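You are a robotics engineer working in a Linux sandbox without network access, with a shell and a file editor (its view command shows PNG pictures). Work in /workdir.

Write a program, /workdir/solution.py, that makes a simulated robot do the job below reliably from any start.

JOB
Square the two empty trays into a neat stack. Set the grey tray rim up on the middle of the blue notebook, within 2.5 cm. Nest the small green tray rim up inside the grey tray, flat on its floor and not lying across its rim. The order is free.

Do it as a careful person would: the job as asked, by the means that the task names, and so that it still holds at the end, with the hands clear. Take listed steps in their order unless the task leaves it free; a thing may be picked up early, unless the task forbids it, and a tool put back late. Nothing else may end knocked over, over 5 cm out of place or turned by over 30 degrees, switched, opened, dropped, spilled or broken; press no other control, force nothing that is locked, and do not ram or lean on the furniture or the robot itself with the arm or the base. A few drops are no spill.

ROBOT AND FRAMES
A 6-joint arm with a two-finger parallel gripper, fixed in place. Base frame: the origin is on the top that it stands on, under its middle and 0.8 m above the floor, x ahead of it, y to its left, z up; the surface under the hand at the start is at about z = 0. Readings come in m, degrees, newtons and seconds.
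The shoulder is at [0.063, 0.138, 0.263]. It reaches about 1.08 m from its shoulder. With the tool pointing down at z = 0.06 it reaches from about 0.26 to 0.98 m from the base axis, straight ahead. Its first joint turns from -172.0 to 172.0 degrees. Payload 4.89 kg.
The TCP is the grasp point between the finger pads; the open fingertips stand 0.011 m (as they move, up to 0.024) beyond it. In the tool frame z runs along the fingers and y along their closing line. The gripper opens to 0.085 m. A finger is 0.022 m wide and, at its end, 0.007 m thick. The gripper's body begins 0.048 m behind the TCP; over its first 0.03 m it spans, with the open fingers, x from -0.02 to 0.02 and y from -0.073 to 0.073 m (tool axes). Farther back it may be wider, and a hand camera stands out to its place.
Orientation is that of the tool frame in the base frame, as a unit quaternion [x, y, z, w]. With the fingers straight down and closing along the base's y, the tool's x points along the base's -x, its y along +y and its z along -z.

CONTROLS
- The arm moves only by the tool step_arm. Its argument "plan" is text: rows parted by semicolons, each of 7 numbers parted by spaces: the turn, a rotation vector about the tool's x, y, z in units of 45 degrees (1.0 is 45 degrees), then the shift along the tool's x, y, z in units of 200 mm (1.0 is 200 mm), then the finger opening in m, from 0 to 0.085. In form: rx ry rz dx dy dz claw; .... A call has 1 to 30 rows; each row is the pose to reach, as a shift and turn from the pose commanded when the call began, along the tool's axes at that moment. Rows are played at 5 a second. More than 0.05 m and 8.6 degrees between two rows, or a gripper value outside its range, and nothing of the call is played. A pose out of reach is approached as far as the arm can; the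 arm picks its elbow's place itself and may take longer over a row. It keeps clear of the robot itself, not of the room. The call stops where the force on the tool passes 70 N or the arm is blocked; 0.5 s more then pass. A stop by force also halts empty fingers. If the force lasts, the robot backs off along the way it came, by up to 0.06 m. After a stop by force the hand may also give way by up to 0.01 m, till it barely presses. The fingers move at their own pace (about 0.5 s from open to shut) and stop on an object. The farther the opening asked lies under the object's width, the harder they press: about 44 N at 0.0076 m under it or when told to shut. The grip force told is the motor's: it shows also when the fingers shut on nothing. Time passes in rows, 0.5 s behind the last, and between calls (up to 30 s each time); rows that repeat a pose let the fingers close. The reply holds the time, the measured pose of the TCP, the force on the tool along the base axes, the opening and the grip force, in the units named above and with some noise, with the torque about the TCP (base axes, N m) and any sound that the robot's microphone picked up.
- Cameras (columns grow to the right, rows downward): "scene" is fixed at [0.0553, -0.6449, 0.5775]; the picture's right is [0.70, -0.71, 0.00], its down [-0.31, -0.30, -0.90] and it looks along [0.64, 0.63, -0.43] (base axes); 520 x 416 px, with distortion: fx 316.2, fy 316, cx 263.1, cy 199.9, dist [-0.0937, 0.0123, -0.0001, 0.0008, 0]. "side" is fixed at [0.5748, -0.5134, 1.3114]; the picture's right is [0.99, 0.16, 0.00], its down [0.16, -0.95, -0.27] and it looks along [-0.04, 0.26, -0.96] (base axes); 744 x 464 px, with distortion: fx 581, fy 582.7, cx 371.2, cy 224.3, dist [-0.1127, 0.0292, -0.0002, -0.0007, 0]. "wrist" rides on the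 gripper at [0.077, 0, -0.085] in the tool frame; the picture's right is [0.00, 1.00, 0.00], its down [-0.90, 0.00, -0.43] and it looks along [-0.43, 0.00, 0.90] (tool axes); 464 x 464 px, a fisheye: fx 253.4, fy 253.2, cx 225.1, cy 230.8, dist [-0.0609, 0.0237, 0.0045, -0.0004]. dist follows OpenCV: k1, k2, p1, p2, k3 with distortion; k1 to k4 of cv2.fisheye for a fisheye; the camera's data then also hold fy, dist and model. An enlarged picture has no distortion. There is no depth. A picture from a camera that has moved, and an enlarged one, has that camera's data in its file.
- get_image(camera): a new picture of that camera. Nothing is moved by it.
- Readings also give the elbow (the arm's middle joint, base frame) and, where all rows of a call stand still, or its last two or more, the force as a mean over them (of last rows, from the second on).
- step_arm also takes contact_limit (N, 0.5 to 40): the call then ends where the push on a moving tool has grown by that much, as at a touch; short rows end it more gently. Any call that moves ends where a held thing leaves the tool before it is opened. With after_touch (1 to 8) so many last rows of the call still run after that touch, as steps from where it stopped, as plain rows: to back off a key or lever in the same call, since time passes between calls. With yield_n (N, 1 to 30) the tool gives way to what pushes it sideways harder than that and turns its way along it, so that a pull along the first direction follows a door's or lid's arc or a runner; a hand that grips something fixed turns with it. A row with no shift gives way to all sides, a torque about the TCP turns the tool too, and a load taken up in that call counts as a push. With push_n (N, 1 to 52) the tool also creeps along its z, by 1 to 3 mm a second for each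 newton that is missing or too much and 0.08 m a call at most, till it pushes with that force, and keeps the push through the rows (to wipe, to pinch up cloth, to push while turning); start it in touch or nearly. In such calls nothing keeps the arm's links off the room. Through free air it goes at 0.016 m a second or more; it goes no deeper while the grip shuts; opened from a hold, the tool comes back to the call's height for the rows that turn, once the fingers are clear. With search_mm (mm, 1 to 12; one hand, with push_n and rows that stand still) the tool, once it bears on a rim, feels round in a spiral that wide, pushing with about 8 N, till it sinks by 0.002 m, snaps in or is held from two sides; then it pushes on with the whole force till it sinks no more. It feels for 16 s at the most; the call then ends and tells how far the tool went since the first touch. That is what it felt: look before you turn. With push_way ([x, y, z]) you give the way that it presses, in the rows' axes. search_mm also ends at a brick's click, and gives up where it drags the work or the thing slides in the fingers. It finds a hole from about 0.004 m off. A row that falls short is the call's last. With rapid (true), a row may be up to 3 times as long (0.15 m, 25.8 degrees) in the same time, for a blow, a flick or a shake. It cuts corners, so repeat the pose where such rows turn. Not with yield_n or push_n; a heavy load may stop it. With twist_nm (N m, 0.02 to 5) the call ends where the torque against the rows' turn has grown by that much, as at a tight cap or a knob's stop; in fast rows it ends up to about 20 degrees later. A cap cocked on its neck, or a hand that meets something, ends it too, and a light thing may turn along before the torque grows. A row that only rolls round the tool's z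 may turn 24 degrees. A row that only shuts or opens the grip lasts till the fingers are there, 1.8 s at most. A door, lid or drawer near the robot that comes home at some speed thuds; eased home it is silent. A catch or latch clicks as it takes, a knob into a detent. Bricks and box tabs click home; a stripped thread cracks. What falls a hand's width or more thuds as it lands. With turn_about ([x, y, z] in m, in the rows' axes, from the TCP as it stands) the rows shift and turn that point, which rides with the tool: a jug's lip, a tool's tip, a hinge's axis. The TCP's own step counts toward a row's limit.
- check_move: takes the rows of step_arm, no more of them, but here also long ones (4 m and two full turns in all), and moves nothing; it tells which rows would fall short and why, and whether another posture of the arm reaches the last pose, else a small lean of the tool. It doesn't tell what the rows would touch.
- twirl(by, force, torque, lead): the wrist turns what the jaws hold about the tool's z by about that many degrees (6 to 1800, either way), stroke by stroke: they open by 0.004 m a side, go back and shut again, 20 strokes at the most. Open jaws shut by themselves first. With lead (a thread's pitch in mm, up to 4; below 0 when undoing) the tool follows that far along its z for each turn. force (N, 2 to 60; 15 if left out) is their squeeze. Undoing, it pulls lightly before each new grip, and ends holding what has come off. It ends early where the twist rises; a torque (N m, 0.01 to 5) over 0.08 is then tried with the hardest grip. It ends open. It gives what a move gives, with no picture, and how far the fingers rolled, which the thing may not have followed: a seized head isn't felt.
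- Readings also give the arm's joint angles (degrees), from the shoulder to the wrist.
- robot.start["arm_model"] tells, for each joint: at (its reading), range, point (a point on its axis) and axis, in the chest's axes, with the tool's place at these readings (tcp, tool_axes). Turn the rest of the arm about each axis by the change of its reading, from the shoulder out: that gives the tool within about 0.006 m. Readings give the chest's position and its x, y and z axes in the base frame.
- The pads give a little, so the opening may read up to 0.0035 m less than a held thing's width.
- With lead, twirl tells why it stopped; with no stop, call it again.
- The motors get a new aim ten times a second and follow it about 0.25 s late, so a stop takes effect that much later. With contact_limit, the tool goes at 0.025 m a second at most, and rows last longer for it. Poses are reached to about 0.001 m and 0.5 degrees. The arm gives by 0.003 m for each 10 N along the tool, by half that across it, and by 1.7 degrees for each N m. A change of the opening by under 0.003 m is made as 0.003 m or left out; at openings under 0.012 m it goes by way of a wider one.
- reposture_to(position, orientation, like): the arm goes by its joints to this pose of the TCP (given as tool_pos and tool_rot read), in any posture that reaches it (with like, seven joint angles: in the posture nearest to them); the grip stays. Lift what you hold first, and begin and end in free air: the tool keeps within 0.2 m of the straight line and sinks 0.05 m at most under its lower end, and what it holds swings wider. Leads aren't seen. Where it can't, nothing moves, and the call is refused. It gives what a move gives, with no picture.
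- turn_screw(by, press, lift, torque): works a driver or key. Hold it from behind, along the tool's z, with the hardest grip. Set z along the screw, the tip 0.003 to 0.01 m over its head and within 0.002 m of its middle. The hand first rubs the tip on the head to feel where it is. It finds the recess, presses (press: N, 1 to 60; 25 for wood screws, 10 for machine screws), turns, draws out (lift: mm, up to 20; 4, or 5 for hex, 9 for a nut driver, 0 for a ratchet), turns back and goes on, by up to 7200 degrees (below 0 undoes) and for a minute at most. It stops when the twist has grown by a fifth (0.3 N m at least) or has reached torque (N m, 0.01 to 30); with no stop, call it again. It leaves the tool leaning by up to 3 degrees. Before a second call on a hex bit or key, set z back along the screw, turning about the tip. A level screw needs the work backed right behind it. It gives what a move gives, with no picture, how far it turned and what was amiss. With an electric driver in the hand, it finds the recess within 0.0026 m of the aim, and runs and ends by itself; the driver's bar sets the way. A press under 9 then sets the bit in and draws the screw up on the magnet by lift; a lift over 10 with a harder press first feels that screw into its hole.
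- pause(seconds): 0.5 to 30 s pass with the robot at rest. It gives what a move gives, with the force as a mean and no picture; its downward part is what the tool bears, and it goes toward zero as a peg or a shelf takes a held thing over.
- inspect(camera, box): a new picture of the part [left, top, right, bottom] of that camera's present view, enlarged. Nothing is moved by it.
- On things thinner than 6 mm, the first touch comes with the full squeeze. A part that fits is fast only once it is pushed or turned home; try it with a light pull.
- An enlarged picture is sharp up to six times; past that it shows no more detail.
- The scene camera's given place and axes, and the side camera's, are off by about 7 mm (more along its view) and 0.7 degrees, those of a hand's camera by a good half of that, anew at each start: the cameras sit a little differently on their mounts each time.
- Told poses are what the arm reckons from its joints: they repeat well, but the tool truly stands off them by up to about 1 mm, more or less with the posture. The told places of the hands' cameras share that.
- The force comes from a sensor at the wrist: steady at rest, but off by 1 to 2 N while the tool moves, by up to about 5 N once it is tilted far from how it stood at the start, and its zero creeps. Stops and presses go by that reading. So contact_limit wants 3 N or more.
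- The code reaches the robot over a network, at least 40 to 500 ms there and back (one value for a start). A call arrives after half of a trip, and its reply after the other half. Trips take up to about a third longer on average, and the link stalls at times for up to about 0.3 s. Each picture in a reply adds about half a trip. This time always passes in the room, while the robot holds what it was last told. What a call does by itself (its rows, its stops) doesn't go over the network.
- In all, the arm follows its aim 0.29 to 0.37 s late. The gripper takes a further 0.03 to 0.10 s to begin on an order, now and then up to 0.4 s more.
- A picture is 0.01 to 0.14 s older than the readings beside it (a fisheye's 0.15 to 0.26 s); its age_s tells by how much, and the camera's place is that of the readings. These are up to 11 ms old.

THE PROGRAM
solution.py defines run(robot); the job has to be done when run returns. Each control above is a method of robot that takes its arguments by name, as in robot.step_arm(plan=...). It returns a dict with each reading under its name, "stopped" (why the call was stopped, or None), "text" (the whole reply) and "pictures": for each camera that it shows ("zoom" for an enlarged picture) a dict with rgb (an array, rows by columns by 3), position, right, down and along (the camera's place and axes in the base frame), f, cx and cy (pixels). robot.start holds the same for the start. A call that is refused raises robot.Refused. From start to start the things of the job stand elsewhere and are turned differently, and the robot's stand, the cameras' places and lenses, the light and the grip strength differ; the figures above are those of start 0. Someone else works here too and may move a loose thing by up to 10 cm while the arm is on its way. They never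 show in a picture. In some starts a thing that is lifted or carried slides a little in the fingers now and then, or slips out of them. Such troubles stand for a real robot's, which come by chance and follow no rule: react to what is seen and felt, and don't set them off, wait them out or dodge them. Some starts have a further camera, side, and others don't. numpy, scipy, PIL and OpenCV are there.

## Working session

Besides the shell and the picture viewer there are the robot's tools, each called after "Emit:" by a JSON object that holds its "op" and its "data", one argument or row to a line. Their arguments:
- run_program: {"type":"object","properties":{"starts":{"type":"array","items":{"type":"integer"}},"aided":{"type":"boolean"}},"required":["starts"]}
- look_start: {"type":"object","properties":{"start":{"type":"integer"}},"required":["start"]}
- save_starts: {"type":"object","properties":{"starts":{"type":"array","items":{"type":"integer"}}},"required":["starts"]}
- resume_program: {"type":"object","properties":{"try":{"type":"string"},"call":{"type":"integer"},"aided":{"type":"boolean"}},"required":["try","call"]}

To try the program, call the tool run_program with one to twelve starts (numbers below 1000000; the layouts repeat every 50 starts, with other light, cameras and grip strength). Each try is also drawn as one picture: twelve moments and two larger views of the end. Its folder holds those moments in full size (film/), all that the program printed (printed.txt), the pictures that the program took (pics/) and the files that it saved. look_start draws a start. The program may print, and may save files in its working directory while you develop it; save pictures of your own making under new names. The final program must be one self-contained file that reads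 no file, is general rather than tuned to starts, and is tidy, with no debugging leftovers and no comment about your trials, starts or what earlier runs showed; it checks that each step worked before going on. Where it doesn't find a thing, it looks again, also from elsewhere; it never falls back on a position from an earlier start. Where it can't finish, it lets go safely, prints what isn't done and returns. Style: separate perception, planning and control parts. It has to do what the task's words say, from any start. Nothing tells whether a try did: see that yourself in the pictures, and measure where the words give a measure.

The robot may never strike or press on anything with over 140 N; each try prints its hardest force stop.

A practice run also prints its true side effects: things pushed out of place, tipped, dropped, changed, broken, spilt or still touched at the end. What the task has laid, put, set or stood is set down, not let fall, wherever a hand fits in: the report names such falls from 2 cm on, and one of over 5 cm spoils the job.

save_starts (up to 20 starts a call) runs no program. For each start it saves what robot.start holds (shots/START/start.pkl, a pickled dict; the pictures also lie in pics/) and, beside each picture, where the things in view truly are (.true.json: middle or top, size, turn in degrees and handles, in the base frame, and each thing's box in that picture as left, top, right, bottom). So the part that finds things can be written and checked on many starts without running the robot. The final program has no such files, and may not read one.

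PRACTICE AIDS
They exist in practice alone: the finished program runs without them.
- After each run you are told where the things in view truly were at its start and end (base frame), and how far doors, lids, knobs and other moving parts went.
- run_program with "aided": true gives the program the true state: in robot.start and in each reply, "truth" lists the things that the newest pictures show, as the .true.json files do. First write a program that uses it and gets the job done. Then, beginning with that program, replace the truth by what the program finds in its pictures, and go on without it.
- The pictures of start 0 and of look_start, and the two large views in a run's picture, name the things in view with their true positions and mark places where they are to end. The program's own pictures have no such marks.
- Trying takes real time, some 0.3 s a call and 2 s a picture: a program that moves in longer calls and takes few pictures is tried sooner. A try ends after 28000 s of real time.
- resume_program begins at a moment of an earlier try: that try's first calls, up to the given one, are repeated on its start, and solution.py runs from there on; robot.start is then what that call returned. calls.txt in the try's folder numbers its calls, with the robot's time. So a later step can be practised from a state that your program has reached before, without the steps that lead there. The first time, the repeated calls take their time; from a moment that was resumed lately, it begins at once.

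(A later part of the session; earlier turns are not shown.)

Emit:
{"op": "run_program", "data": {
  "starts": [5],
  "aided": true
}}

```text
start 5: the program ran to its end; ended at 95 s after 63 calls; force stops 0; side effects: none; picture: runs/007_start5/film.png
truly, at the start (base frame, m): grey cell tray middle [0.35, -0.22, 0.008], turned 70.0 degrees; notebook middle [0.689, -0.25, 0.007], turned 75.0 degrees; green pass tray middle [0.355, -0.211, 0.023], turned 10.0 degrees; soldering iron middle [0.491, -0.023, 0.139], turned 94.0 degrees; alligator clip lever middle [0.549, 0.007, 0.058], turned to -0.2 degrees (shut -3.0, open 22.0); alligator clip middle [0.549, 0.021, 0.055], turned to -0.0 degrees (shut 0.0, open 90.0); prototype circuit board middle [0.546, -0.017, 0.051], turned 2.0 degrees; helping hands bar middle [0.602, 0.056, 0.067], turned to 0.0 degrees (shut 0.0, open 35.0); iron rest middle [0.448, 0.007, 0.099], turned 0.0 degrees; alligator clip lever middle [0.662, 0.026, 0.063], turned to -0.1 degrees (shut 0.0, open 22.0); syringe plunger middle [0.572, 0.001, 0.017], slid to 0.0 (shut 0.0, open 0.027); solder paste syringe middle [0.628, 0.0, 0.015], turned 0.0 degrees; bare circuit board middle [0.553, -0.069, 0.004], turned -180.0 degrees; helping hands stand middle [0.608, 0.065, 0.033], turned 0.0 degrees; silicone work mat middle [0.55, 0.059, 0.006], turned 0.0 degrees; tweezers arm middle [0.616, -0.031, 0.007], turned to -0.0 degrees (shut 0.0, open 2.0)
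truly, at the end (base frame, m): grey cell tray middle [0.691, -0.248, 0.021], turned 164.0 degrees; notebook middle [0.689, -0.25, 0.007], turned 75.0 degrees; green pass tray middle [0.688, -0.247, 0.024], turned 164.0 degrees; antistatic brush middle [0.865, -0.082, 0.008], turned 0.0 degrees; tweezers middle [0.615, -0.033, 0.004], turned 0.0 degrees; hot plate switch middle [0.908, -0.058, 0.03], turned to -12.0 degrees (shut -12.0, open 12.0); tweezers arm middle [0.616, -0.031, 0.007], turned to -0.0 degrees (shut 0.0, open 2.0); bare circuit board middle [0.553, -0.069, 0.004], turned -180.0 degrees; alligator clip lever middle [0.662, 0.026, 0.063], turned to -0.1 degrees (shut 0.0, open 22.0); solder paste syringe middle [0.628, 0.0, 0.015], turned 0.0 degrees; prototype circuit board middle [0.546, -0.017, 0.051], turned 2.0 degrees; reflow hot plate middle [0.87, 0.01, 0.036], turned 0.0 degrees; syringe plunger middle [0.572, 0.001, 0.017], slid to 0.0 (shut 0.0, open 0.027); alligator clip lever middle [0.549, 0.007, 0.058], turned to -0.2 degrees (shut -3.0, open 22.0); soldering iron middle [0.491, -0.023, 0.139], turned 94.0 degrees; alligator clip middle [0.549, 0.021, 0.055], turned to -0.0 degrees (shut 0.0, open 90.0)
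truly, parts that move: alligator clip lever turns from -3 (shut) to 22 (open) degrees: -0.2 at the start, -0.2 to -0.2 on the way, -0.2 at the end; alligator clip turns from 0 (shut) to 90 (open) degrees: -0 at the start, -0 to -0 on the way, -0 at the end; helping hands bar turns from 0 (shut) to 35 (open) degrees: 0 at the start, 0 to 0 on the way, 0 at the end; alligator clip lever turns from 0 (shut) to 22 (open) degrees: -0.1 at the start, -0.1 to -0.1 on the way, -0.1 at the end; syringe plunger slides from 0 (shut) to 27 (open) mm: 0 at the start, 0 to 0 on the way, 0 at the end; tweezers arm turns from 0 (shut) to 2 (open) degrees: -0 at the start, -0 to -0 on the way, -0 at the end; alligator clip lever turns from -3 (shut) to 22 (open) degrees: -0.2 at the start, -0.2 to -0.2 on the way, -0.2 at the end; hot plate switch turns from -12 (shut) to 12 (open) degrees: -12 at the start, -12 to -12 on the way, -12 at the end
63 95.3 Done: the trays are nested and stand on the middle of the notebook.
```

```bash
cd /workdir; cat runs/007_start5/trace.txt
```

```text
      truth grey tray [0.35, -0.22, 0.008] 70.0 0
      truth notebook [0.689, -0.25, 0.007] 75.0 0
      truth green tray [0.355, -0.211, 0.023] 10.0 0
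1 1.5 inspect/set_opening rows 2 [0.5151, -0.0061, 0.2971] yaw 0.0 tilt 0.1 j6 -17.9 F [-0.2, 0.1, 0.0] w 0.018 0.1  
2 image scene inspect/calibrate/_spot/_likely_places #0
3 5.2 inspect/calibrate/_spot/travel/move rows 12 [0.3903, -0.2421, 0.4004] yaw -36.3 tilt 0.2 j6 -19.1 F [0.0, -0.1, 0.7] w 0.018 0.0  
4 image wrist inspect/calibrate/_spot/look #1
    seen green tray [ 358.  -212.7   20.4] yaw 12.1 tilt 21.8 s0.94 n73  ERR [ 0.7 -0.5  3.9] 2.1
5 7.1 inspect/calibrate/_spot/travel/move rows 4 [0.4069, -0.2475, 0.3998] yaw -35.6 tilt 0.2 j6 -18.1 F [-0.5, 0.4, 0.6] w 0.018 0.0  
6 image wrist inspect/calibrate/_spot/look #2
    seen grey tray [ 350.8 -219.6   -0. ] yaw 70.4 tilt 0.0 s0.93 n43  ERR [ 0.7 -0.6 -0. ] 0.4
7 10.1 inspect/calibrate/travel/move rows 8 [0.3978, -0.2558, 0.2005] yaw -37.2 tilt 0.2 j6 -18.3 F [-0.2, -0.4, 0.6] w 0.018 0.0  
8 image wrist inspect/calibrate/look #3
    seen grey tray [ 3.508e+02 -2.184e+02  1.000e-01] yaw 70.3 tilt 0.0 s1.00 n46  ERR [ 1.8 -0.2  0.1] 0.3
    seen green tray [ 356.1 -209.9   13.7] yaw 11.1 tilt 6.3 s0.91 n71  ERR [ 0.5  1.1 -2.3] 1.1
9 12.9 inspect/calibrate/travel/move rows 7 [0.405, -0.2451, 0.0845] yaw -27.0 tilt 0.3 j6 -26.7 F [-0.4, 0.1, 0.8] w 0.018 0.1  
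10 image wrist inspect/calibrate/look #4
11 16.8 inspect/calibrate/travel/move rows 15 [0.3235, -0.2723, 0.0853] yaw -117.1 tilt 0.3 j6 50.4 F [-0.2, 0.3, 0.2] w 0.018 0.1  
12 image wrist inspect/calibrate/look #5
13 20.6 inspect/calibrate/travel/move rows 15 [0.2971, -0.1916, 0.0852] yaw 153.1 tilt 0.1 j6 141.9 F [-0.6, -0.3, 0.5] w 0.018 0.1  
14 image wrist inspect/calibrate/look #6
    mount [-2.9  0.3  0.5] [0.19 0.16 0.11] 0.92
15 22.6 inspect/locate/_measure/travel/move rows 4 [0.3021, -0.182, 0.086] yaw 153.1 tilt 0.1 j6 143.7 F [-0.7, -0.4, 0.2] w 0.018 0.1  
16 image wrist inspect/locate/_measure/look #7
    seen green tray [ 354.1 -211.    16. ] yaw 10.3 tilt 0.0 s1.00 n78  ERR [-0.9  0.2 -0. ] 0.3
17 24.6 inspect/locate/_measure/travel/move rows 4 [0.2976, -0.1911, 0.0848] yaw 153.1 tilt 0.1 j6 142.0 F [0.1, 0.4, 0.3] w 0.018 0.1  
18 image wrist inspect/locate/_measure/look #8
    seen grey tray [ 3.489e+02 -2.198e+02  3.000e-01] yaw 70.3 tilt 0.0 s1.00 n44  ERR [-0.1  1.1  0.3] 0.3
19 29.6 advance/pick/travel/move rows 19 [0.3068, -0.22, 0.0809] yaw -79.9 tilt 0.0 j6 14.2 F [0.0, 0.0, 0.5] w 0.018 0.0  
20 image wrist advance/pick/look #9
    seen green tray [ 354.7 -210.5   15.9] yaw 10.0 tilt 0.0 s1.00 n66  ERR [-0.2  0.5 -0.1] 0.0
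21 32.7 advance/pick/feel rows 10 [0.3065, -0.2201, 0.0458] yaw -79.9 tilt 0.0 j6 14.2 F [-0.1, 0.1, 0.2] w 0.018 0.1  
22 34.1 advance/pick/set_opening rows 2 [0.3065, -0.22, 0.0458] yaw -79.9 tilt 0.0 j6 14.2 F [-0.6, -0.2, 0.8] w 0.0029 36.7  
23 image wrist advance/pick/look_past_load/look #10
    held green tray [ 354.3 -210.4   16. ] yaw 10.3 tilt 0.3 s0.98 n46  ERR [-0.6  0.8  0. ] 0.3 in hand [ -0.9  48.7 -29.8] tilt 0.3
24 35.5 advance/pick/rise/move rows 3 [0.3065, -0.2198, 0.0622] yaw -79.9 tilt 0.0 j6 14.3 F [-0.1, 0.0, -0.5] w 0.0029 37.0  
      truth green tray [0.354, -0.211, 0.039] 10.0 0
25 38.5 advance/nest/view_support/hover/move rows 11 [0.424, -0.2467, 0.0614] yaw -19.8 tilt 0.4 j6 -32.0 F [-0.4, 0.2, -0.7] w 0.0029 36.8  
      truth green tray [0.44, -0.201, 0.033] 70.0 2
26 image wrist advance/nest/view_support/look_past_load/look #11
    held green tray [ 439.7 -200.8   24.1] yaw 70.4 tilt 1.4 s0.98 n48  ERR [ 0.1  0.5 -1.9] 0.4 in hand [ -0.5  48.5 -37.3] tilt 1.7
    seen grey tray [ 3.492e+02 -2.197e+02  3.000e-01] yaw 70.3 tilt 0.0 s1.00 n78  ERR [-0.   0.9  0.3] 0.3
27 41.1 advance/nest/hover/move rows 7 [0.3353, -0.2629, 0.0618] yaw -19.7 tilt 1.8 j6 -43.8 F [0.0, -0.4, -0.6] w 0.0029 37.3  
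      truth green tray [0.351, -0.217, 0.034] 70.0 2
28 image wrist advance/nest/look_past_load/look #12
    held green tray [ 349.9 -216.4   25.1] yaw 70.4 tilt 0.7 s0.96 n47  ERR [ 0.2  1.2 -1.9] 0.4 in hand [ -1.1  48.6 -36.9] tilt 1.0
    seen grey tray [ 348.8 -219.1    0. ] yaw 70.1 tilt 0.0 s1.00 n33  ERR [0.5 1.4 0. ] 0.1
29 42.7 advance/nest/lower/move rows 2 [0.335, -0.2637, 0.0615] yaw -20.1 tilt 1.0 j6 -44.0 F [-0.1, 0.4, -0.2] w 0.0029 37.4  
30 45.0 advance/nest/lower/feel rows 8 [0.3353, -0.2631, 0.0378] yaw -20.1 tilt 0.9 j6 -44.0 F [0.2, -0.1, 1.7] w 0.0029 37.5 stopped in row 8: the force on the tool changed by as much as was asked; the commanded pose now lies on the row's line, as far along as the tool got 
      truth green tray [0.351, -0.218, 0.011] 70.0 0
31 46.3 advance/release/set_opening rows 2 [0.3353, -0.2631, 0.0378] yaw -20.1 tilt 0.9 j6 -44.0 F [0.1, -0.2, 0.4] w 0.0127 0.1  
32 48.1 advance/release/rise/move rows 5 [0.3351, -0.2631, 0.0774] yaw -20.1 tilt 0.9 j6 -44.0 F [-0.1, 0.2, -0.3] w 0.0127 0.0  
33 49.4 inspect/set_opening rows 2 [0.3351, -0.2631, 0.0774] yaw -20.1 tilt 0.9 j6 -44.0 F [-0.5, 0.2, -0.3] w 0.018 0.0  
34 51.1 inspect/locate/_measure/travel/move rows 5 [0.4073, -0.2372, 0.0739] yaw -20.1 tilt 0.5 j6 -33.0 F [-0.5, 0.2, 0.4] w 0.018 0.1  
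35 image wrist inspect/locate/_measure/look #13
    seen green tray [ 350.6 -217.1    3.7] yaw 70.2 tilt 0.0 s0.97 n76  ERR [ 0.7  0.7 -0.3] 0.2
36 53.6 inspect/locate/_measure/travel/move rows 7 [0.4082, -0.2094, 0.085] yaw 9.9 tilt 0.3 j6 -60.3 F [-0.2, 0.0, 0.1] w 0.018 0.0  
37 image wrist inspect/locate/_measure/look #14
    seen grey tray [ 3.492e+02 -2.195e+02  1.000e-01] yaw 70.3 tilt 0.0 s1.00 n78  ERR [0.2 0.9 0.1] 0.3
38 image scene inspect/locate/_spot/_likely_places #15
39 59.3 inspect/locate/_spot/travel/move rows 19 [0.7228, -0.2698, 0.4002] yaw -22.0 tilt 0.3 j6 -11.0 F [-0.6, 0.2, 0.3] w 0.018 0.1  
40 image wrist inspect/locate/_spot/look #16
    seen notebook [ 6.889e+02 -2.473e+02  3.000e-01] yaw -15.1 tilt 0.0 s1.00 n90  ERR [ 0.8 -2.6 -0.2] -0.1
41 62.4 inspect/locate/_measure/travel/move rows 9 [0.7448, -0.2689, 0.1602] yaw -22.0 tilt 0.3 j6 -10.0 F [0.1, -0.1, 0.3] w 0.018 0.0  
42 image wrist inspect/locate/_measure/look #17
    seen notebook [ 6.888e+02 -2.470e+02  1.000e-01] yaw -15.1 tilt 0.0 s1.00 n90  ERR [ 0.9 -2.8 -0.4] -0.1
43 66.8 advance/pick/travel/move rows 16 [0.3495, -0.218, 0.054] yaw -109.5 tilt 0.4 j6 50.7 F [0.0, 0.0, 0.6] w 0.018 0.1  
44 68.4 advance/pick/set_opening rows 2 [0.3495, -0.218, 0.0539] yaw -109.5 tilt 0.4 j6 50.7 F [-0.3, 0.0, 0.5] w 0.0852 0.0  
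45 image wrist advance/pick/look #18
    seen grey tray [ 349.7 -219.3    0.6] yaw 70.3 tilt 0.0 s1.00 n78  ERR [0.6 0.5 0.6] 0.3
46 71.6 advance/pick/feel rows 10 [0.3496, -0.2192, 0.0185] yaw -109.5 tilt 0.4 j6 50.6 F [-0.5, 0.2, 0.2] w 0.0852 0.1  
47 72.9 advance/pick/set_opening rows 2 [0.3496, -0.2191, 0.0189] yaw -109.5 tilt 0.4 j6 50.6 F [-0.8, 0.1, 0.0] w 0.08 41.0  
48 image wrist advance/pick/look_past_load/look #19
    held grey tray [ 3.499e+02 -2.192e+02  3.000e-01] yaw 70.3 tilt 0.2 s1.00 n40  ERR [0.7 0.4 0.3] 0.3 in hand [ -0.    0.3 -18.6] tilt 0.2
49 74.6 advance/pick/rise/move rows 4 [0.3494, -0.2191, 0.0505] yaw -109.5 tilt 0.4 j6 50.6 F [-0.4, 0.0, -1.4] w 0.08 40.7  
      truth grey tray [0.35, -0.22, 0.04] 70.0 0
      truth green tray [0.351, -0.217, 0.043] 70.0 0
50 78.7 advance/stand_on_notebook/view_support/hover/move rows 17 [0.6892, -0.2479, 0.0513] yaw -15.2 tilt 0.3 j6 -17.7 F [-0.7, 0.1, -0.8] w 0.08 40.5  
      truth grey tray [0.69, -0.248, 0.041] 164.0 0
      truth green tray [0.687, -0.247, 0.044] 164.0 0
51 image wrist advance/stand_on_notebook/view_support/look_past_load/look #20
    held grey tray [ 688.1 -247.2   32.9] yaw 164.8 tilt 0.4 s0.98 n41  ERR [ 2.1 -0.2 -0.1] 0.8 in hand [ -1.2   0.4 -18.4] tilt 0.6
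    seen notebook [ 6.888e+02 -2.465e+02 -1.000e-01] yaw -15.1 tilt 0.0 s1.00 n48  ERR [ 1.1 -3.3 -0.6] -0.1
52 80.4 advance/stand_on_notebook/lower/move rows 2 [0.6902, -0.2468, 0.0509] yaw -15.3 tilt 0.6 j6 -17.5 F [-1.2, -0.5, -0.4] w 0.08 40.6  
      truth grey tray [0.691, -0.247, 0.04] 164.0 0
      truth green tray [0.688, -0.246, 0.043] 164.0 0
53 82.6 advance/stand_on_notebook/lower/feel rows 8 [0.6896, -0.248, 0.0319] yaw -15.3 tilt 0.6 j6 -17.6 F [-0.1, -0.1, -0.3] w 0.08 40.5 stopped in row 8: the force on the tool changed by as much as was asked; the commanded pose now lies on the row's line, as far along as the tool got 
      truth grey tray [0.69, -0.248, 0.021] 164.0 0
      truth green tray [0.688, -0.247, 0.024] 164.0 0
54 83.9 advance/release/set_opening rows 2 [0.6896, -0.248, 0.0319] yaw -15.3 tilt 0.6 j6 -17.6 F [-0.2, 0.2, 0.5] w 0.0852 0.1  
55 85.6 advance/release/rise/move rows 5 [0.69, -0.248, 0.0719] yaw -15.3 tilt 0.6 j6 -17.6 F [-0.2, 0.1, 0.2] w 0.0852 0.0  
56 87.2 inspect/set_opening rows 2 [0.69, -0.248, 0.0718] yaw -15.3 tilt 0.6 j6 -17.6 F [-0.3, -0.1, 0.0] w 0.018 0.0  
57 88.9 inspect/locate/_measure/travel/move rows 5 [0.7457, -0.2631, 0.0886] yaw -15.3 tilt 0.1 j6 -16.3 F [-0.2, 0.1, 0.2] w 0.018 0.0  
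58 image wrist inspect/locate/_measure/look #21
    seen green tray [ 686.8 -246.9   16.7] yaw 164.6 tilt 0.0 s0.99 n77  ERR [ 1.2  0.2 -0.3] 0.6
59 91.4 inspect/locate/_measure/travel/move rows 7 [0.7307, -0.2901, 0.0988] yaw -45.0 tilt 0.1 j6 11.1 F [-0.5, -0.1, 0.0] w 0.018 0.0  
60 image wrist inspect/locate/_measure/look #22
    seen grey tray [ 689.7 -248.    13.5] yaw 164.7 tilt 0.0 s1.00 n78  ERR [1.3 0.4 0.5] 0.7
61 93.6 inspect/locate/_measure/travel/move rows 5 [0.7308, -0.2888, 0.1597] yaw -45.0 tilt 0.1 j6 11.1 F [-0.6, 0.4, 0.3] w 0.018 0.1  
62 image wrist inspect/locate/_measure/look #23
    seen notebook [ 689.2 -247.1    0. ] yaw -15.1 tilt 0.0 s1.00 n89  ERR [ 0.6 -2.8 -0.5] -0.1
63 95.3 withdraw/move rows 2 [0.7308, -0.2888, 0.1597] yaw -45.0 tilt 0.1 j6 11.1 F [-0.5, 0.3, 0.3] w 0.018 0.1  
>>> Done: the trays are nested and stand on the middle of the notebook.
```

View /workdir/runs/007_start5/film.png

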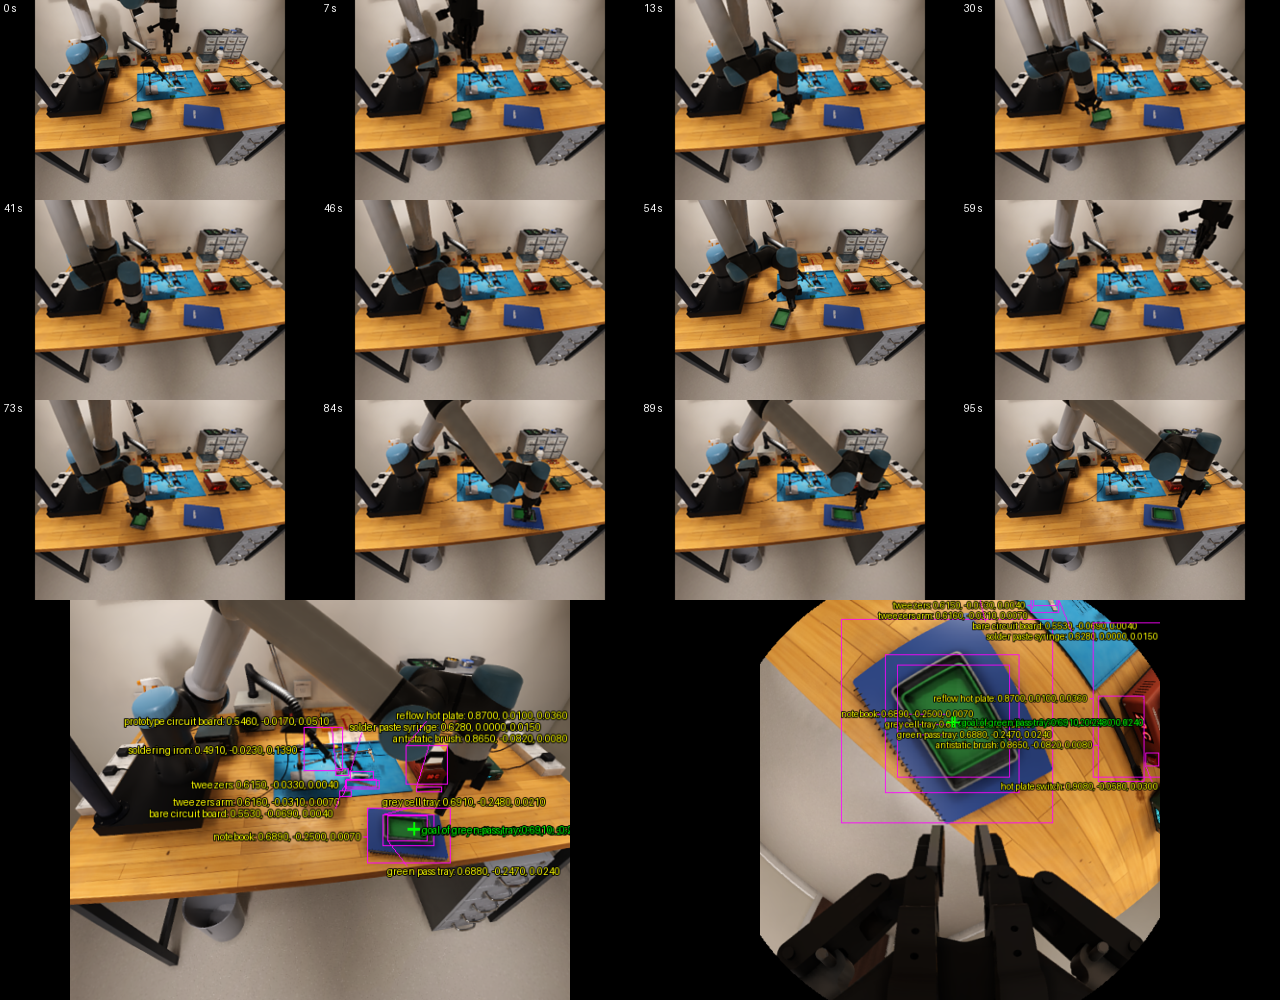

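Emit:
{"op": "run_program", "data": {
  "starts": [6,7,8,9,10,11,12,13],
  "aided": true
}}

```text
start 6: the program ran to its end; ended at 105 s after 63 calls; force stops 0; side effects: none; picture: runs/008_start6/film.png
truly, at the start (base frame, m): grey cell tray middle [0.3, -0.22, 0.008], turned 70.0 degrees; notebook middle [0.591, -0.26, 0.007], turned 179.0 degrees; green pass tray middle [0.305, -0.211, 0.023], turned 10.0 degrees; helping hands bar middle [0.552, 0.056, 0.067], turned to 0.0 degrees (shut 0.0, open 35.0); alligator clip middle [0.612, 0.034, 0.06], turned to 0.0 degrees (shut 0.0, open 90.0); alligator clip lever middle [0.612, 0.026, 0.063], turned to -0.1 degrees (shut 0.0, open 22.0); alligator clip middle [0.499, 0.021, 0.055], turned to -0.0 degrees (shut 0.0, open 90.0); helping hands stand middle [0.558, 0.065, 0.033], turned 0.0 degrees; alligator clip lever middle [0.499, 0.007, 0.058], turned to -0.2 degrees (shut -3.0, open 22.0); soldering iron middle [0.441, -0.023, 0.139], turned 94.0 degrees; copper wire spool middle [0.556, 0.169, 0.012], turned 0.0 degrees; prototype circuit board middle [0.496, -0.017, 0.051], turned 2.0 degrees; used solder braid middle [0.518, 0.161, 0.004], turned 0.0 degrees; solder paste syringe middle [0.578, 0.0, 0.015], turned 0.0 degrees; silicone work mat middle [0.5, 0.059, 0.006], turned 0.0 degrees; syringe plunger middle [0.522, 0.001, 0.017], slid to 0.0 (shut 0.0, open 0.027)
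truly, at the end (base frame, m): grey cell tray middle [0.589, -0.261, 0.021], turned 88.0 degrees; notebook middle [0.591, -0.26, 0.007], turned 179.0 degrees; green pass tray middle [0.589, -0.257, 0.024], turned 88.0 degrees; bare circuit board middle [0.503, -0.069, 0.004], turned -180.0 degrees; tweezers middle [0.565, -0.033, 0.004], turned 0.0 degrees; tweezers arm middle [0.566, -0.031, 0.007], turned to -0.0 degrees (shut 0.0, open 2.0); soldering iron middle [0.441, -0.023, 0.139], turned 94.0 degrees; prototype circuit board middle [0.496, -0.017, 0.051], turned 2.0 degrees; solder paste syringe middle [0.578, 0.0, 0.015], turned 0.0 degrees; alligator clip lever middle [0.499, 0.007, 0.058], turned to -0.2 degrees (shut -3.0, open 22.0); syringe plunger middle [0.522, 0.001, 0.017], slid to 0.0 (shut 0.0, open 0.027); alligator clip lever middle [0.612, 0.026, 0.063], turned to -0.1 degrees (shut 0.0, open 22.0); alligator clip middle [0.499, 0.021, 0.055], turned to -0.0 degrees (shut 0.0, open 90.0); antistatic brush middle [0.815, -0.082, 0.008], turned 0.0 degrees; helping hands bar middle [0.552, 0.056, 0.067], turned to 0.0 degrees (shut 0.0, open 35.0); iron rest middle [0.398, 0.007, 0.099], turned 0.0 degrees
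truly, parts that move: helping hands bar turns from 0 (shut) to 35 (open) degrees: 0 at the start, 0 to 0 on the way, 0 at the end; alligator clip turns from 0 (shut) to 90 (open) degrees: 0 at the start, 0 to 0 on the way, 0 at the end; alligator clip lever turns from 0 (shut) to 22 (open) degrees: -0.1 at the start, -0.1 to -0.1 on the way, -0.1 at the end; alligator clip turns from 0 (shut) to 90 (open) degrees: -0 at the start, -0 to -0 on the way, -0 at the end; alligator clip lever turns from -3 (shut) to 22 (open) degrees: -0.2 at the start, -0.2 to -0.2 on the way, -0.2 at the end; syringe plunger slides from 0 (shut) to 27 (open) mm: 0 at the start, 0 to 0 on the way, 0 at the end; alligator clip lever turns from -3 (shut) to 22 (open) degrees: -0.2 at the start, -0.2 to -0.2 on the way, -0.2 at the end; alligator clip turns from 0 (shut) to 90 (open) degrees: -0 at the start, -0 to -0 on the way, -0 at the end
63 104.6 Done: the trays are nested and stand on the middle of the notebook.

start 7: the program ran to its end; ended at 102 s after 63 calls; force stops 0; side effects: none; picture: runs/008_start7/film.png
truly, at the start (base frame, m): grey cell tray middle [0.35, -0.22, 0.008], turned 70.0 degrees; notebook middle [0.553, -0.26, 0.007], turned -11.0 degrees; green pass tray middle [0.355, -0.211, 0.023], turned 10.0 degrees; soldering iron middle [0.491, -0.023, 0.139], turned 94.0 degrees; alligator clip lever middle [0.549, 0.007, 0.058], turned to -0.2 degrees (shut -3.0, open 22.0); alligator clip middle [0.549, 0.021, 0.055], turned to -0.0 degrees (shut 0.0, open 90.0); prototype circuit board middle [0.546, -0.017, 0.051], turned 2.0 degrees; iron rest middle [0.448, 0.007, 0.099], turned 0.0 degrees; helping hands bar middle [0.602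, 0.056, 0.067], turned to 0.0 degrees (shut 0.0, open 35.0); extractor arm middle [0.314, 0.226, 0.257], turned to 0.0 degrees (shut 0.0, open 40.0); alligator clip lever middle [0.662, 0.026, 0.063], turned to -0.1 degrees (shut 0.0, open 22.0); alligator clip middle [0.662, 0.034, 0.06], turned to 0.0 degrees (shut 0.0, open 90.0); syringe plunger middle [0.572, 0.001, 0.017], slid to 0.0 (shut 0.0, open 0.027); silicone work mat middle [0.55, 0.059, 0.006], turned 0.0 degrees; helping hands stand middle [0.608, 0.065, 0.033], turned 0.0 degrees; solder paste syringe middle [0.628, 0.0, 0.015], turned 0.0 degrees
truly, at the end (base frame, m): grey cell tray middle [0.556, -0.262, 0.021], turned 79.0 degrees; notebook middle [0.553, -0.26, 0.007], turned -11.0 degrees; green pass tray middle [0.557, -0.258, 0.024], turned 79.0 degrees; bare circuit board middle [0.553, -0.069, 0.004], turned -180.0 degrees; soldering iron middle [0.491, -0.023, 0.139], turned 94.0 degrees; prototype circuit board middle [0.546, -0.017, 0.051], turned 2.0 degrees; resistor middle [0.531, -0.036, 0.004], turned 0.0 degrees; tweezers middle [0.615, -0.033, 0.004], turned 0.0 degrees; tweezers arm middle [0.616, -0.031, 0.007], turned to -0.0 degrees (shut 0.0, open 2.0); alligator clip lever middle [0.549, 0.007, 0.058], turned to -0.2 degrees (shut -3.0, open 22.0); syringe plunger middle [0.572, 0.001, 0.017], slid to 0.0 (shut 0.0, open 0.027); iron rest middle [0.448, 0.007, 0.099], turned 0.0 degrees; alligator clip middle [0.549, 0.021, 0.055], turned to -0.0 degrees (shut 0.0, open 90.0); solder paste syringe middle [0.628, 0.0, 0.015], turned 0.0 degrees; alligator clip lever middle [0.662, 0.026, 0.063], turned to -0.1 degrees (shut 0.0, open 22.0); alligator clip middle [0.662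, 0.034, 0.06], turned to 0.0 degrees (shut 0.0, open 90.0)
truly, parts that move: alligator clip lever turns from -3 (shut) to 22 (open) degrees: -0.2 at the start, -0.2 to -0.2 on the way, -0.2 at the end; alligator clip turns from 0 (shut) to 90 (open) degrees: -0 at the start, -0 to -0 on the way, -0 at the end; helping hands bar turns from 0 (shut) to 35 (open) degrees: 0 at the start, 0 to 0 on the way, 0 at the end; extractor arm turns from 0 (shut) to 40 (open) degrees: 0 at the start, 0 to 0 on the way, 0 at the end; alligator clip lever turns from 0 (shut) to 22 (open) degrees: -0.1 at the start, -0.1 to -0.1 on the way, -0.1 at the end; alligator clip turns from 0 (shut) to 90 (open) degrees: 0 at the start, 0 to 0 on the way, 0 at the end; syringe plunger slides from 0 (shut) to 27 (open) mm: 0 at the start, 0 to 0 on the way, 0 at the end; alligator clip lever turns from -3 (shut) to 22 (open) degrees: -0.2 at the start, -0.2 to -0.2 on the way, -0.2 at the end
63 102.1 Done: the trays are nested and stand on the middle of the notebook.

start 8: the program ran to its end; ended at 98 s after 64 calls; force stops 0; side effects: none; picture: runs/008_start8/film.png
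truly, at the start (base frame, m): grey cell tray middle [0.4, -0.22, 0.008], turned 70.0 degrees; notebook middle [0.86, -0.242, 0.007], turned -70.0 degrees; green pass tray middle [0.405, -0.211, 0.023], turned 10.0 degrees; soldering iron middle [0.541, -0.023, 0.139], turned 94.0 degrees; iron rest middle [0.498, 0.007, 0.099], turned 0.0 degrees; bare circuit board middle [0.603, -0.069, 0.004], turned -180.0 degrees; iron cord middle [0.264, -0.014, 0.051]; prototype circuit board middle [0.596, -0.017, 0.051], turned 2.0 degrees
truly, at the end (base frame, m): grey cell tray middle [0.863, -0.244, 0.021], turned 19.0 degrees; notebook middle [0.86, -0.242, 0.007], turned -70.0 degrees; green pass tray middle [0.865, -0.244, 0.024], turned 19.0 degrees; antistatic brush middle [0.915, -0.082, 0.008], turned 0.0 degrees; hot plate switch middle [0.958, -0.058, 0.03], turned to -12.0 degrees (shut -12.0, open 12.0); reflow hot plate middle [0.92, 0.01, 0.036], turned 0.0 degrees; test jig lid middle [1.11, -0.005, 0.051], turned to -0.0 degrees (shut 0.0, open 100.0); board test jig middle [1.11, -0.015, 0.027], turned 0.0 degrees; alligator clip lever middle [0.712, 0.026, 0.063], turned to -0.1 degrees (shut 0.0, open 22.0); tweezers middle [0.665, -0.033, 0.004], turned 0.0 degrees; alligator clip middle [0.712, 0.034, 0.06], turned to 0.0 degrees (shut 0.0, open 90.0); tweezers arm middle [0.666, -0.031, 0.007], turned to -0.0 degrees (shut 0.0, open 2.0); solder paste syringe middle [0.678, 0.0, 0.015], turned 0.0 degrees; bare circuit board middle [0.603, -0.069, 0.004], turned -180.0 degrees; helping hands bar middle [0.652, 0.056, 0.067], turned to 0.0 degrees (shut 0.0, open 35.0); syringe plunger middle [0.622, 0.001, 0.017], slid to 0.0 (shut 0.0, open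 0.027)
truly, parts that move: alligator clip lever turns from -3 (shut) to 22 (open) degrees: -0.2 at the start, -0.2 to -0.2 on the way, -0.2 at the end; alligator clip turns from 0 (shut) to 90 (open) degrees: -0 at the start, -0 to -0 on the way, 0 at the end; syringe plunger slides from 0 (shut) to 27 (open) mm: 0 at the start, 0 to 0 on the way, 0 at the end; tweezers arm turns from 0 (shut) to 2 (open) degrees: -0 at the start, -0 to -0 on the way, -0 at the end; helping hands bar turns from 0 (shut) to 35 (open) degrees: 0 at the start, 0 to 0 on the way, 0 at the end; alligator clip lever turns from 0 (shut) to 22 (open) degrees: -0.1 at the start, -0.1 to -0.1 on the way, -0.1 at the end; alligator clip lever turns from -3 (shut) to 22 (open) degrees: -0.2 at the start, -0.2 to -0.2 on the way, -0.2 at the end; alligator clip lever turns from 0 (shut) to 22 (open) degrees: -0.1 at the start, -0.1 to -0.1 on the way, -0.1 at the end
64 97.9 Done: the trays are nested and stand on the middle of the notebook.

start 9: the program ran to its end; ended at 109 s after 63 calls; force stops 0; side effects: none; picture: runs/008_start9/film.png
truly, at the start (base frame, m): grey cell tray middle [0.3, -0.22, 0.008], turned 70.0 degrees; notebook middle [0.53, -0.253, 0.007], turned 26.0 degrees; green pass tray middle [0.305, -0.211, 0.023], turned 10.0 degrees; soldering iron middle [0.441, -0.023, 0.139], turned 94.0 degrees; prototype circuit board middle [0.496, -0.017, 0.051], turned 2.0 degrees; alligator clip lever middle [0.499, 0.007, 0.058], turned to -0.2 degrees (shut -3.0, open 22.0); alligator clip lever middle [0.612, 0.026, 0.063], turned to -0.1 degrees (shut 0.0, open 22.0); alligator clip middle [0.499, 0.021, 0.055], turned to -0.0 degrees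 (shut 0.0, open 90.0); helping hands bar middle [0.552, 0.056, 0.067], turned to 0.0 degrees (shut 0.0, open 35.0); bare circuit board middle [0.503, -0.069, 0.004], turned -180.0 degrees; tweezers arm middle [0.566, -0.031, 0.007], turned to -0.0 degrees (shut 0.0, open 2.0); tweezers middle [0.565, -0.033, 0.004], turned 0.0 degrees; syringe plunger middle [0.522, 0.001, 0.017], slid to 0.0 (shut 0.0, open 0.027); solder paste syringe middle [0.578, 0.0, 0.015], turned 0.0 degrees; iron rest middle [0.398, 0.007, 0.099], turned 0.0 degrees; helping hands stand middle [0.558, 0.065, 0.033], turned 0.0 degrees
truly, at the end (base frame, m): grey cell tray middle [0.533, -0.253, 0.021], turned 116.0 degrees; notebook middle [0.53, -0.253, 0.007], turned 26.0 degrees; green pass tray middle [0.531, -0.249, 0.024], turned 116.0 degrees; bare circuit board middle [0.503, -0.069, 0.004], turned -180.0 degrees; soldering iron middle [0.441, -0.023, 0.139], turned 94.0 degrees; tweezers middle [0.565, -0.033, 0.004], turned 0.0 degrees; tweezers arm middle [0.566, -0.031, 0.007], turned to -0.0 degrees (shut 0.0, open 2.0); prototype circuit board middle [0.496, -0.017, 0.051], turned 2.0 degrees; resistor middle [0.481, -0.036, 0.004], turned 0.0 degrees; alligator clip lever middle [0.499, 0.007, 0.058], turned to -0.2 degrees (shut -3.0, open 22.0); solder paste syringe middle [0.578, 0.0, 0.015], turned 0.0 degrees; syringe plunger middle [0.522, 0.001, 0.017], slid to 0.0 (shut 0.0, open 0.027); alligator clip middle [0.499, 0.021, 0.055], turned to -0.0 degrees (shut 0.0, open 90.0); alligator clip lever middle [0.612, 0.026, 0.063], turned to -0.1 degrees (shut 0.0, open 22.0); iron rest middle [0.398, 0.007, 0.099], turned 0.0 degrees; helping hands bar middle [0.552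, 0.056, 0.067], turned to 0.0 degrees (shut 0.0, open 35.0)
truly, parts that move: alligator clip lever turns from -3 (shut) to 22 (open) degrees: -0.2 at the start, -0.2 to -0.2 on the way, -0.2 at the end; alligator clip lever turns from 0 (shut) to 22 (open) degrees: -0.1 at the start, -0.1 to -0.1 on the way, -0.1 at the end; alligator clip turns from 0 (shut) to 90 (open) degrees: -0 at the start, -0 to -0 on the way, -0 at the end; helping hands bar turns from 0 (shut) to 35 (open) degrees: 0 at the start, 0 to 0 on the way, 0 at the end; tweezers arm turns from 0 (shut) to 2 (open) degrees: -0 at the start, -0 to -0 on the way, -0 at the end; syringe plunger slides from 0 (shut) to 27 (open) mm: 0 at the start, 0 to 0 on the way, 0 at the end; alligator clip lever turns from -3 (shut) to 22 (open) degrees: -0.2 at the start, -0.2 to -0.2 on the way, -0.2 at the end; alligator clip turns from 0 (shut) to 90 (open) degrees: -0 at the start, -0 to -0 on the way, -0 at the end
63 108.4 Done: the trays are nested and stand on the middle of the notebook.

start 10: the program ran to its end; ended at 95 s after 63 calls; force stops 0; side effects: none; picture: runs/008_start10/film.png
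truly, at the start (base frame, m): grey cell tray middle [0.35, -0.22, 0.008], turned 70.0 degrees; notebook middle [0.546, -0.247, 0.007], turned 152.0 degrees; green pass tray middle [0.355, -0.211, 0.023], turned 10.0 degrees
truly, at the end (base frame, m): grey cell tray middle [0.543, -0.246, 0.021], turned 61.0 degrees; notebook middle [0.546, -0.247, 0.007], turned 152.0 degrees; green pass tray middle [0.545, -0.243, 0.024], turned 62.0 degrees; soldering iron middle [0.491, -0.023, 0.139], turned 94.0 degrees; bare circuit board middle [0.553, -0.069, 0.004], turned -180.0 degrees; prototype circuit board middle [0.546, -0.017, 0.051], turned 2.0 degrees; resistor middle [0.531, -0.036, 0.004], turned 0.0 degrees; tweezers middle [0.615, -0.033, 0.004], turned 0.0 degrees; alligator clip lever middle [0.549, 0.007, 0.058], turned to -0.2 degrees (shut -3.0, open 22.0); tweezers arm middle [0.616, -0.031, 0.007], turned to -0.0 degrees (shut 0.0, open 2.0); iron rest middle [0.448, 0.007, 0.099], turned 0.0 degrees; syringe plunger middle [0.572, 0.001, 0.017], slid to 0.0 (shut 0.0, open 0.027); alligator clip middle [0.549, 0.021, 0.055], turned to -0.0 degrees (shut 0.0, open 90.0); solder paste syringe middle [0.628, 0.0, 0.015], turned 0.0 degrees; alligator clip lever middle [0.662, 0.026, 0.063], turned to -0.1 degrees (shut 0.0, open 22.0); helping hands bar middle [0.602, 0.056, 0.067], turned to 0.0 degrees (shut 0.0, open 35.0)
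truly, parts that move: alligator clip lever turns from -3 (shut) to 22 (open) degrees: -0.2 at the start, -0.2 to -0.2 on the way, -0.2 at the end; alligator clip turns from 0 (shut) to 90 (open) degrees: -0 at the start, -0 to -0 on the way, -0 at the end; syringe plunger slides from 0 (shut) to 27 (open) mm: 0 at the start, 0 to 0 on the way, 0 at the end; tweezers arm turns from 0 (shut) to 2 (open) degrees: -0 at the start, -0 to -0 on the way, -0 at the end; helping hands bar turns from 0 (shut) to 35 (open) degrees: 0 at the start, 0 to 0 on the way, 0 at the end; alligator clip lever turns from 0 (shut) to 22 (open) degrees: -0.1 at the start, -0.1 to -0.1 on the way, -0.1 at the end; alligator clip lever turns from -3 (shut) to 22 (open) degrees: -0.2 at the start, -0.2 to -0.2 on the way, -0.2 at the end; alligator clip turns from 0 (shut) to 90 (open) degrees: -0 at the start, -0 to -0 on the way, -0 at the end
63 95.2 Done: the trays are nested and stand on the middle of the notebook.

start 11: the program ran to its end; ended at 123 s after 79 calls; force stops 0; side effects: none; picture: runs/008_start11/film.png
truly, at the start (base frame, m): grey cell tray middle [0.35, -0.22, 0.008], turned 70.0 degrees; notebook middle [0.705, -0.262, 0.007], turned -123.0 degrees; green pass tray middle [0.355, -0.211, 0.023], turned 10.0 degrees; soldering iron middle [0.491, -0.023, 0.139], turned 94.0 degrees; prototype circuit board middle [0.546, -0.017, 0.051], turned 2.0 degrees; bare circuit board middle [0.553, -0.069, 0.004], turned -180.0 degrees; iron rest middle [0.448, 0.007, 0.099], turned 0.0 degrees; alligator clip lever middle [0.549, 0.007, 0.058], turned to -0.2 degrees (shut -3.0, open 22.0); alligator clip middle [0.549, 0.021, 0.055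], turned to -0.0 degrees (shut 0.0, open 90.0); syringe plunger middle [0.572, 0.001, 0.017], slid to 0.0 (shut 0.0, open 0.027); tweezers arm middle [0.616, -0.031, 0.007], turned to -0.0 degrees (shut 0.0, open 2.0); tweezers middle [0.615, -0.033, 0.004], turned 0.0 degrees; solder paste syringe middle [0.628, 0.0, 0.015], turned 0.0 degrees; helping hands bar middle [0.602, 0.056, 0.067], turned to 0.0 degrees (shut 0.0, open 35.0); alligator clip lever middle [0.662, 0.026, 0.063], turned to -0.1 degrees (shut 0.0, open 22.0); alligator clip middle [0.662, 0.034, 0.06], turned to 0.0 degrees (shut 0.0, open 90.0)
truly, at the end (base frame, m): grey cell tray middle [0.705, -0.266, 0.021], turned 147.0 degrees; notebook middle [0.705, -0.262, 0.007], turned -123.0 degrees; green pass tray middle [0.701, -0.262, 0.024], turned 146.0 degrees; antistatic brush middle [0.865, -0.082, 0.008], turned 0.0 degrees; tweezers middle [0.615, -0.033, 0.004], turned 0.0 degrees; hot plate switch middle [0.908, -0.058, 0.03], turned to -12.0 degrees (shut -12.0, open 12.0); bare circuit board middle [0.553, -0.069, 0.004], turned -180.0 degrees; tweezers arm middle [0.616, -0.031, 0.007], turned to -0.0 degrees (shut 0.0, open 2.0); alligator clip lever middle [0.662, 0.026, 0.063], turned to -0.1 degrees (shut 0.0, open 22.0); solder paste syringe middle [0.628, 0.0, 0.015], turned 0.0 degrees; prototype circuit board middle [0.546, -0.017, 0.051], turned 2.0 degrees; alligator clip middle [0.662, 0.034, 0.06], turned to 0.0 degrees (shut 0.0, open 90.0); reflow hot plate middle [0.87, 0.01, 0.036], turned 0.0 degrees; syringe plunger middle [0.572, 0.001, 0.017], slid to 0.0 (shut 0.0, open 0.027); alligator clip lever middle [0.549, 0.007, 0.058], turned to -0.2 degrees (shut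 -3.0, open 22.0); soldering iron middle [0.491, -0.023, 0.139], turned 94.0 degrees
truly, parts that move: alligator clip lever turns from -3 (shut) to 22 (open) degrees: -0.2 at the start, -0.2 to -0.2 on the way, -0.2 at the end; alligator clip turns from 0 (shut) to 90 (open) degrees: -0 at the start, -0 to -0 on the way, -0 at the end; syringe plunger slides from 0 (shut) to 27 (open) mm: 0 at the start, 0 to 0 on the way, 0 at the end; tweezers arm turns from 0 (shut) to 2 (open) degrees: -0 at the start, -0 to -0 on the way, -0 at the end; helping hands bar turns from 0 (shut) to 35 (open) degrees: 0 at the start, 0 to 0 on the way, 0 at the end; alligator clip lever turns from 0 (shut) to 22 (open) degrees: -0.1 at the start, -0.1 to -0.1 on the way, -0.1 at the end; alligator clip turns from 0 (shut) to 90 (open) degrees: 0 at the start, 0 to 0 on the way, 0 at the end; alligator clip lever turns from -3 (shut) to 22 (open) degrees: -0.2 at the start, -0.2 to -0.2 on the way, -0.2 at the end
49 76.4 Setback: the arm was stopped on its way.
79 122.7 Done: the trays are nested and stand on the middle of the notebook.

start 12: the program ran to its end; ended at 128 s after 63 calls; force stops 0; side effects: none; picture: runs/008_start12/film.png
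truly, at the start (base frame, m): grey cell tray middle [0.35, -0.22, 0.008], turned 70.0 degrees; notebook middle [0.72, -0.279, 0.007], turned -83.0 degrees; green pass tray middle [0.355, -0.211, 0.023], turned 10.0 degrees; soldering iron middle [0.491, -0.023, 0.139], turned 94.0 degrees; iron rest middle [0.448, 0.007, 0.099], turned 0.0 degrees; prototype circuit board middle [0.546, -0.017, 0.051], turned 2.0 degrees; bare circuit board middle [0.553, -0.069, 0.004], turned -180.0 degrees; iron cord middle [0.214, -0.014, 0.051]; alligator clip lever middle [0.549, 0.007, 0.058], turned to -0.2 degrees (shut -3.0, open 22.0); alligator clip middle [0.549, 0.021, 0.055], turned to -0.0 degrees (shut 0.0, open 90.0); syringe plunger middle [0.572, 0.001, 0.017], slid to 0.0 (shut 0.0, open 0.027); tweezers arm middle [0.616, -0.031, 0.007], turned to -0.0 degrees (shut 0.0, open 2.0); tweezers middle [0.615, -0.033, 0.004], turned 0.0 degrees
truly, at the end (base frame, m): grey cell tray middle [0.721, -0.281, 0.021], turned -173.0 degrees; notebook middle [0.72, -0.279, 0.007], turned -83.0 degrees; green pass tray middle [0.717, -0.281, 0.024], turned -173.0 degrees; antistatic brush middle [0.865, -0.082, 0.008], turned 0.0 degrees; hot plate switch middle [0.908, -0.058, 0.03], turned to -12.0 degrees (shut -12.0, open 12.0); tweezers middle [0.615, -0.033, 0.004], turned 0.0 degrees; reflow hot plate middle [0.87, 0.01, 0.036], turned 0.0 degrees; tweezers arm middle [0.616, -0.031, 0.007], turned to -0.0 degrees (shut 0.0, open 2.0); alligator clip lever middle [0.662, 0.026, 0.063], turned to -0.1 degrees (shut 0.0, open 22.0); alligator clip middle [0.662, 0.034, 0.06], turned to 0.0 degrees (shut 0.0, open 90.0); bare circuit board middle [0.553, -0.069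, 0.004], turned -180.0 degrees; solder paste syringe middle [0.628, 0.0, 0.015], turned 0.0 degrees; prototype circuit board middle [0.546, -0.017, 0.051], turned 2.0 degrees; syringe plunger middle [0.572, 0.001, 0.017], slid to 0.0 (shut 0.0, open 0.027); alligator clip lever middle [0.549, 0.007, 0.058], turned to -0.2 degrees (shut -3.0, open 22.0); resistor middle [0.531, -0.036, 0.004], turned 0.0 degrees
truly, parts that move: alligator clip lever turns from -3 (shut) to 22 (open) degrees: -0.2 at the start, -0.2 to -0.2 on the way, -0.2 at the end; alligator clip turns from 0 (shut) to 90 (open) degrees: -0 at the start, -0 to -0 on the way, 0 at the end; syringe plunger slides from 0 (shut) to 27 (open) mm: 0 at the start, 0 to 0 on the way, 0 at the end; tweezers arm turns from 0 (shut) to 2 (open) degrees: -0 at the start, -0 to -0 on the way, -0 at the end; alligator clip lever turns from -3 (shut) to 22 (open) degrees: -0.2 at the start, -0.2 to -0.2 on the way, -0.2 at the end; helping hands bar turns from 0 (shut) to 35 (open) degrees: 0 at the start, 0 to 0 on the way, 0 at the end; alligator clip lever turns from 0 (shut) to 22 (open) degrees: -0.1 at the start, -0.1 to -0.1 on the way, -0.1 at the end; hot plate switch turns from -12 (shut) to 12 (open) degrees: -12 at the start, -12 to -12 on the way, -12 at the end
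63 127.5 Done: the trays are nested and stand on the middle of the notebook.

start 13: the program ran to its end; ended at 102 s after 63 calls; force stops 0; side effects: none; picture: runs/008_start13/film.png
truly, at the start (base frame, m): grey cell tray middle [0.35, -0.22, 0.008], turned 70.0 degrees; notebook middle [0.509, -0.227, 0.007], turned -2.0 degrees; green pass tray middle [0.355, -0.211, 0.023], turned 10.0 degrees; soldering iron middle [0.491, -0.023, 0.139], turned 94.0 degrees
truly, at the end (base frame, m): grey cell tray middle [0.565, -0.223, 0.021], turned 89.0 degrees; notebook middle [0.562, -0.222, 0.007], turned -2.0 degrees; green pass tray middle [0.564, -0.218, 0.024], turned 89.0 degrees; soldering iron middle [0.491, -0.023, 0.139], turned 94.0 degrees; bare circuit board middle [0.553, -0.069, 0.004], turned -180.0 degrees; prototype circuit board middle [0.546, -0.017, 0.051], turned 2.0 degrees; resistor middle [0.531, -0.036, 0.004], turned 0.0 degrees; tweezers middle [0.615, -0.033, 0.004], turned 0.0 degrees; tweezers arm middle [0.616, -0.031, 0.007], turned to -0.0 degrees (shut 0.0, open 2.0); alligator clip lever middle [0.549, 0.007, 0.058], turned to -0.2 degrees (shut -3.0, open 22.0); iron rest middle [0.448, 0.007, 0.099], turned 0.0 degrees; syringe plunger middle [0.572, 0.001, 0.017], slid to 0.0 (shut 0.0, open 0.027); alligator clip middle [0.549, 0.021, 0.055], turned to -0.0 degrees (shut 0.0, open 90.0); chip inductor middle [0.576, -0.005, 0.004], turned 0.0 degrees; solder paste syringe middle [0.628, 0.0, 0.015], turned 0.0 degrees; helping hands bar middle [0.602, 0.056, 0.067], turned to 0.0 degrees (shut 0.0, open 35.0)
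truly, parts that move: alligator clip lever turns from -3 (shut) to 22 (open) degrees: -0.2 at the start, -0.2 to -0.2 on the way, -0.2 at the end; alligator clip turns from 0 (shut) to 90 (open) degrees: -0 at the start, -0 to -0 on the way, -0 at the end; syringe plunger slides from 0 (shut) to 27 (open) mm: 0 at the start, 0 to 0 on the way, 0 at the end; tweezers arm turns from 0 (shut) to 2 (open) degrees: -0 at the start, -0 to -0 on the way, -0 at the end; helping hands bar turns from 0 (shut) to 35 (open) degrees: 0 at the start, 0 to 0 on the way, 0 at the end; alligator clip lever turns from -3 (shut) to 22 (open) degrees: -0.2 at the start, -0.2 to -0.2 on the way, -0.2 at the end; alligator clip lever turns from 0 (shut) to 22 (open) degrees: -0.1 at the start, -0.1 to -0.1 on the way, -0.1 at the end; alligator clip turns from 0 (shut) to 90 (open) degrees: -0 at the start, -0 to -0 on the way, -0 at the end
63 101.9 Done: the trays are nested and stand on the middle of the notebook.
```

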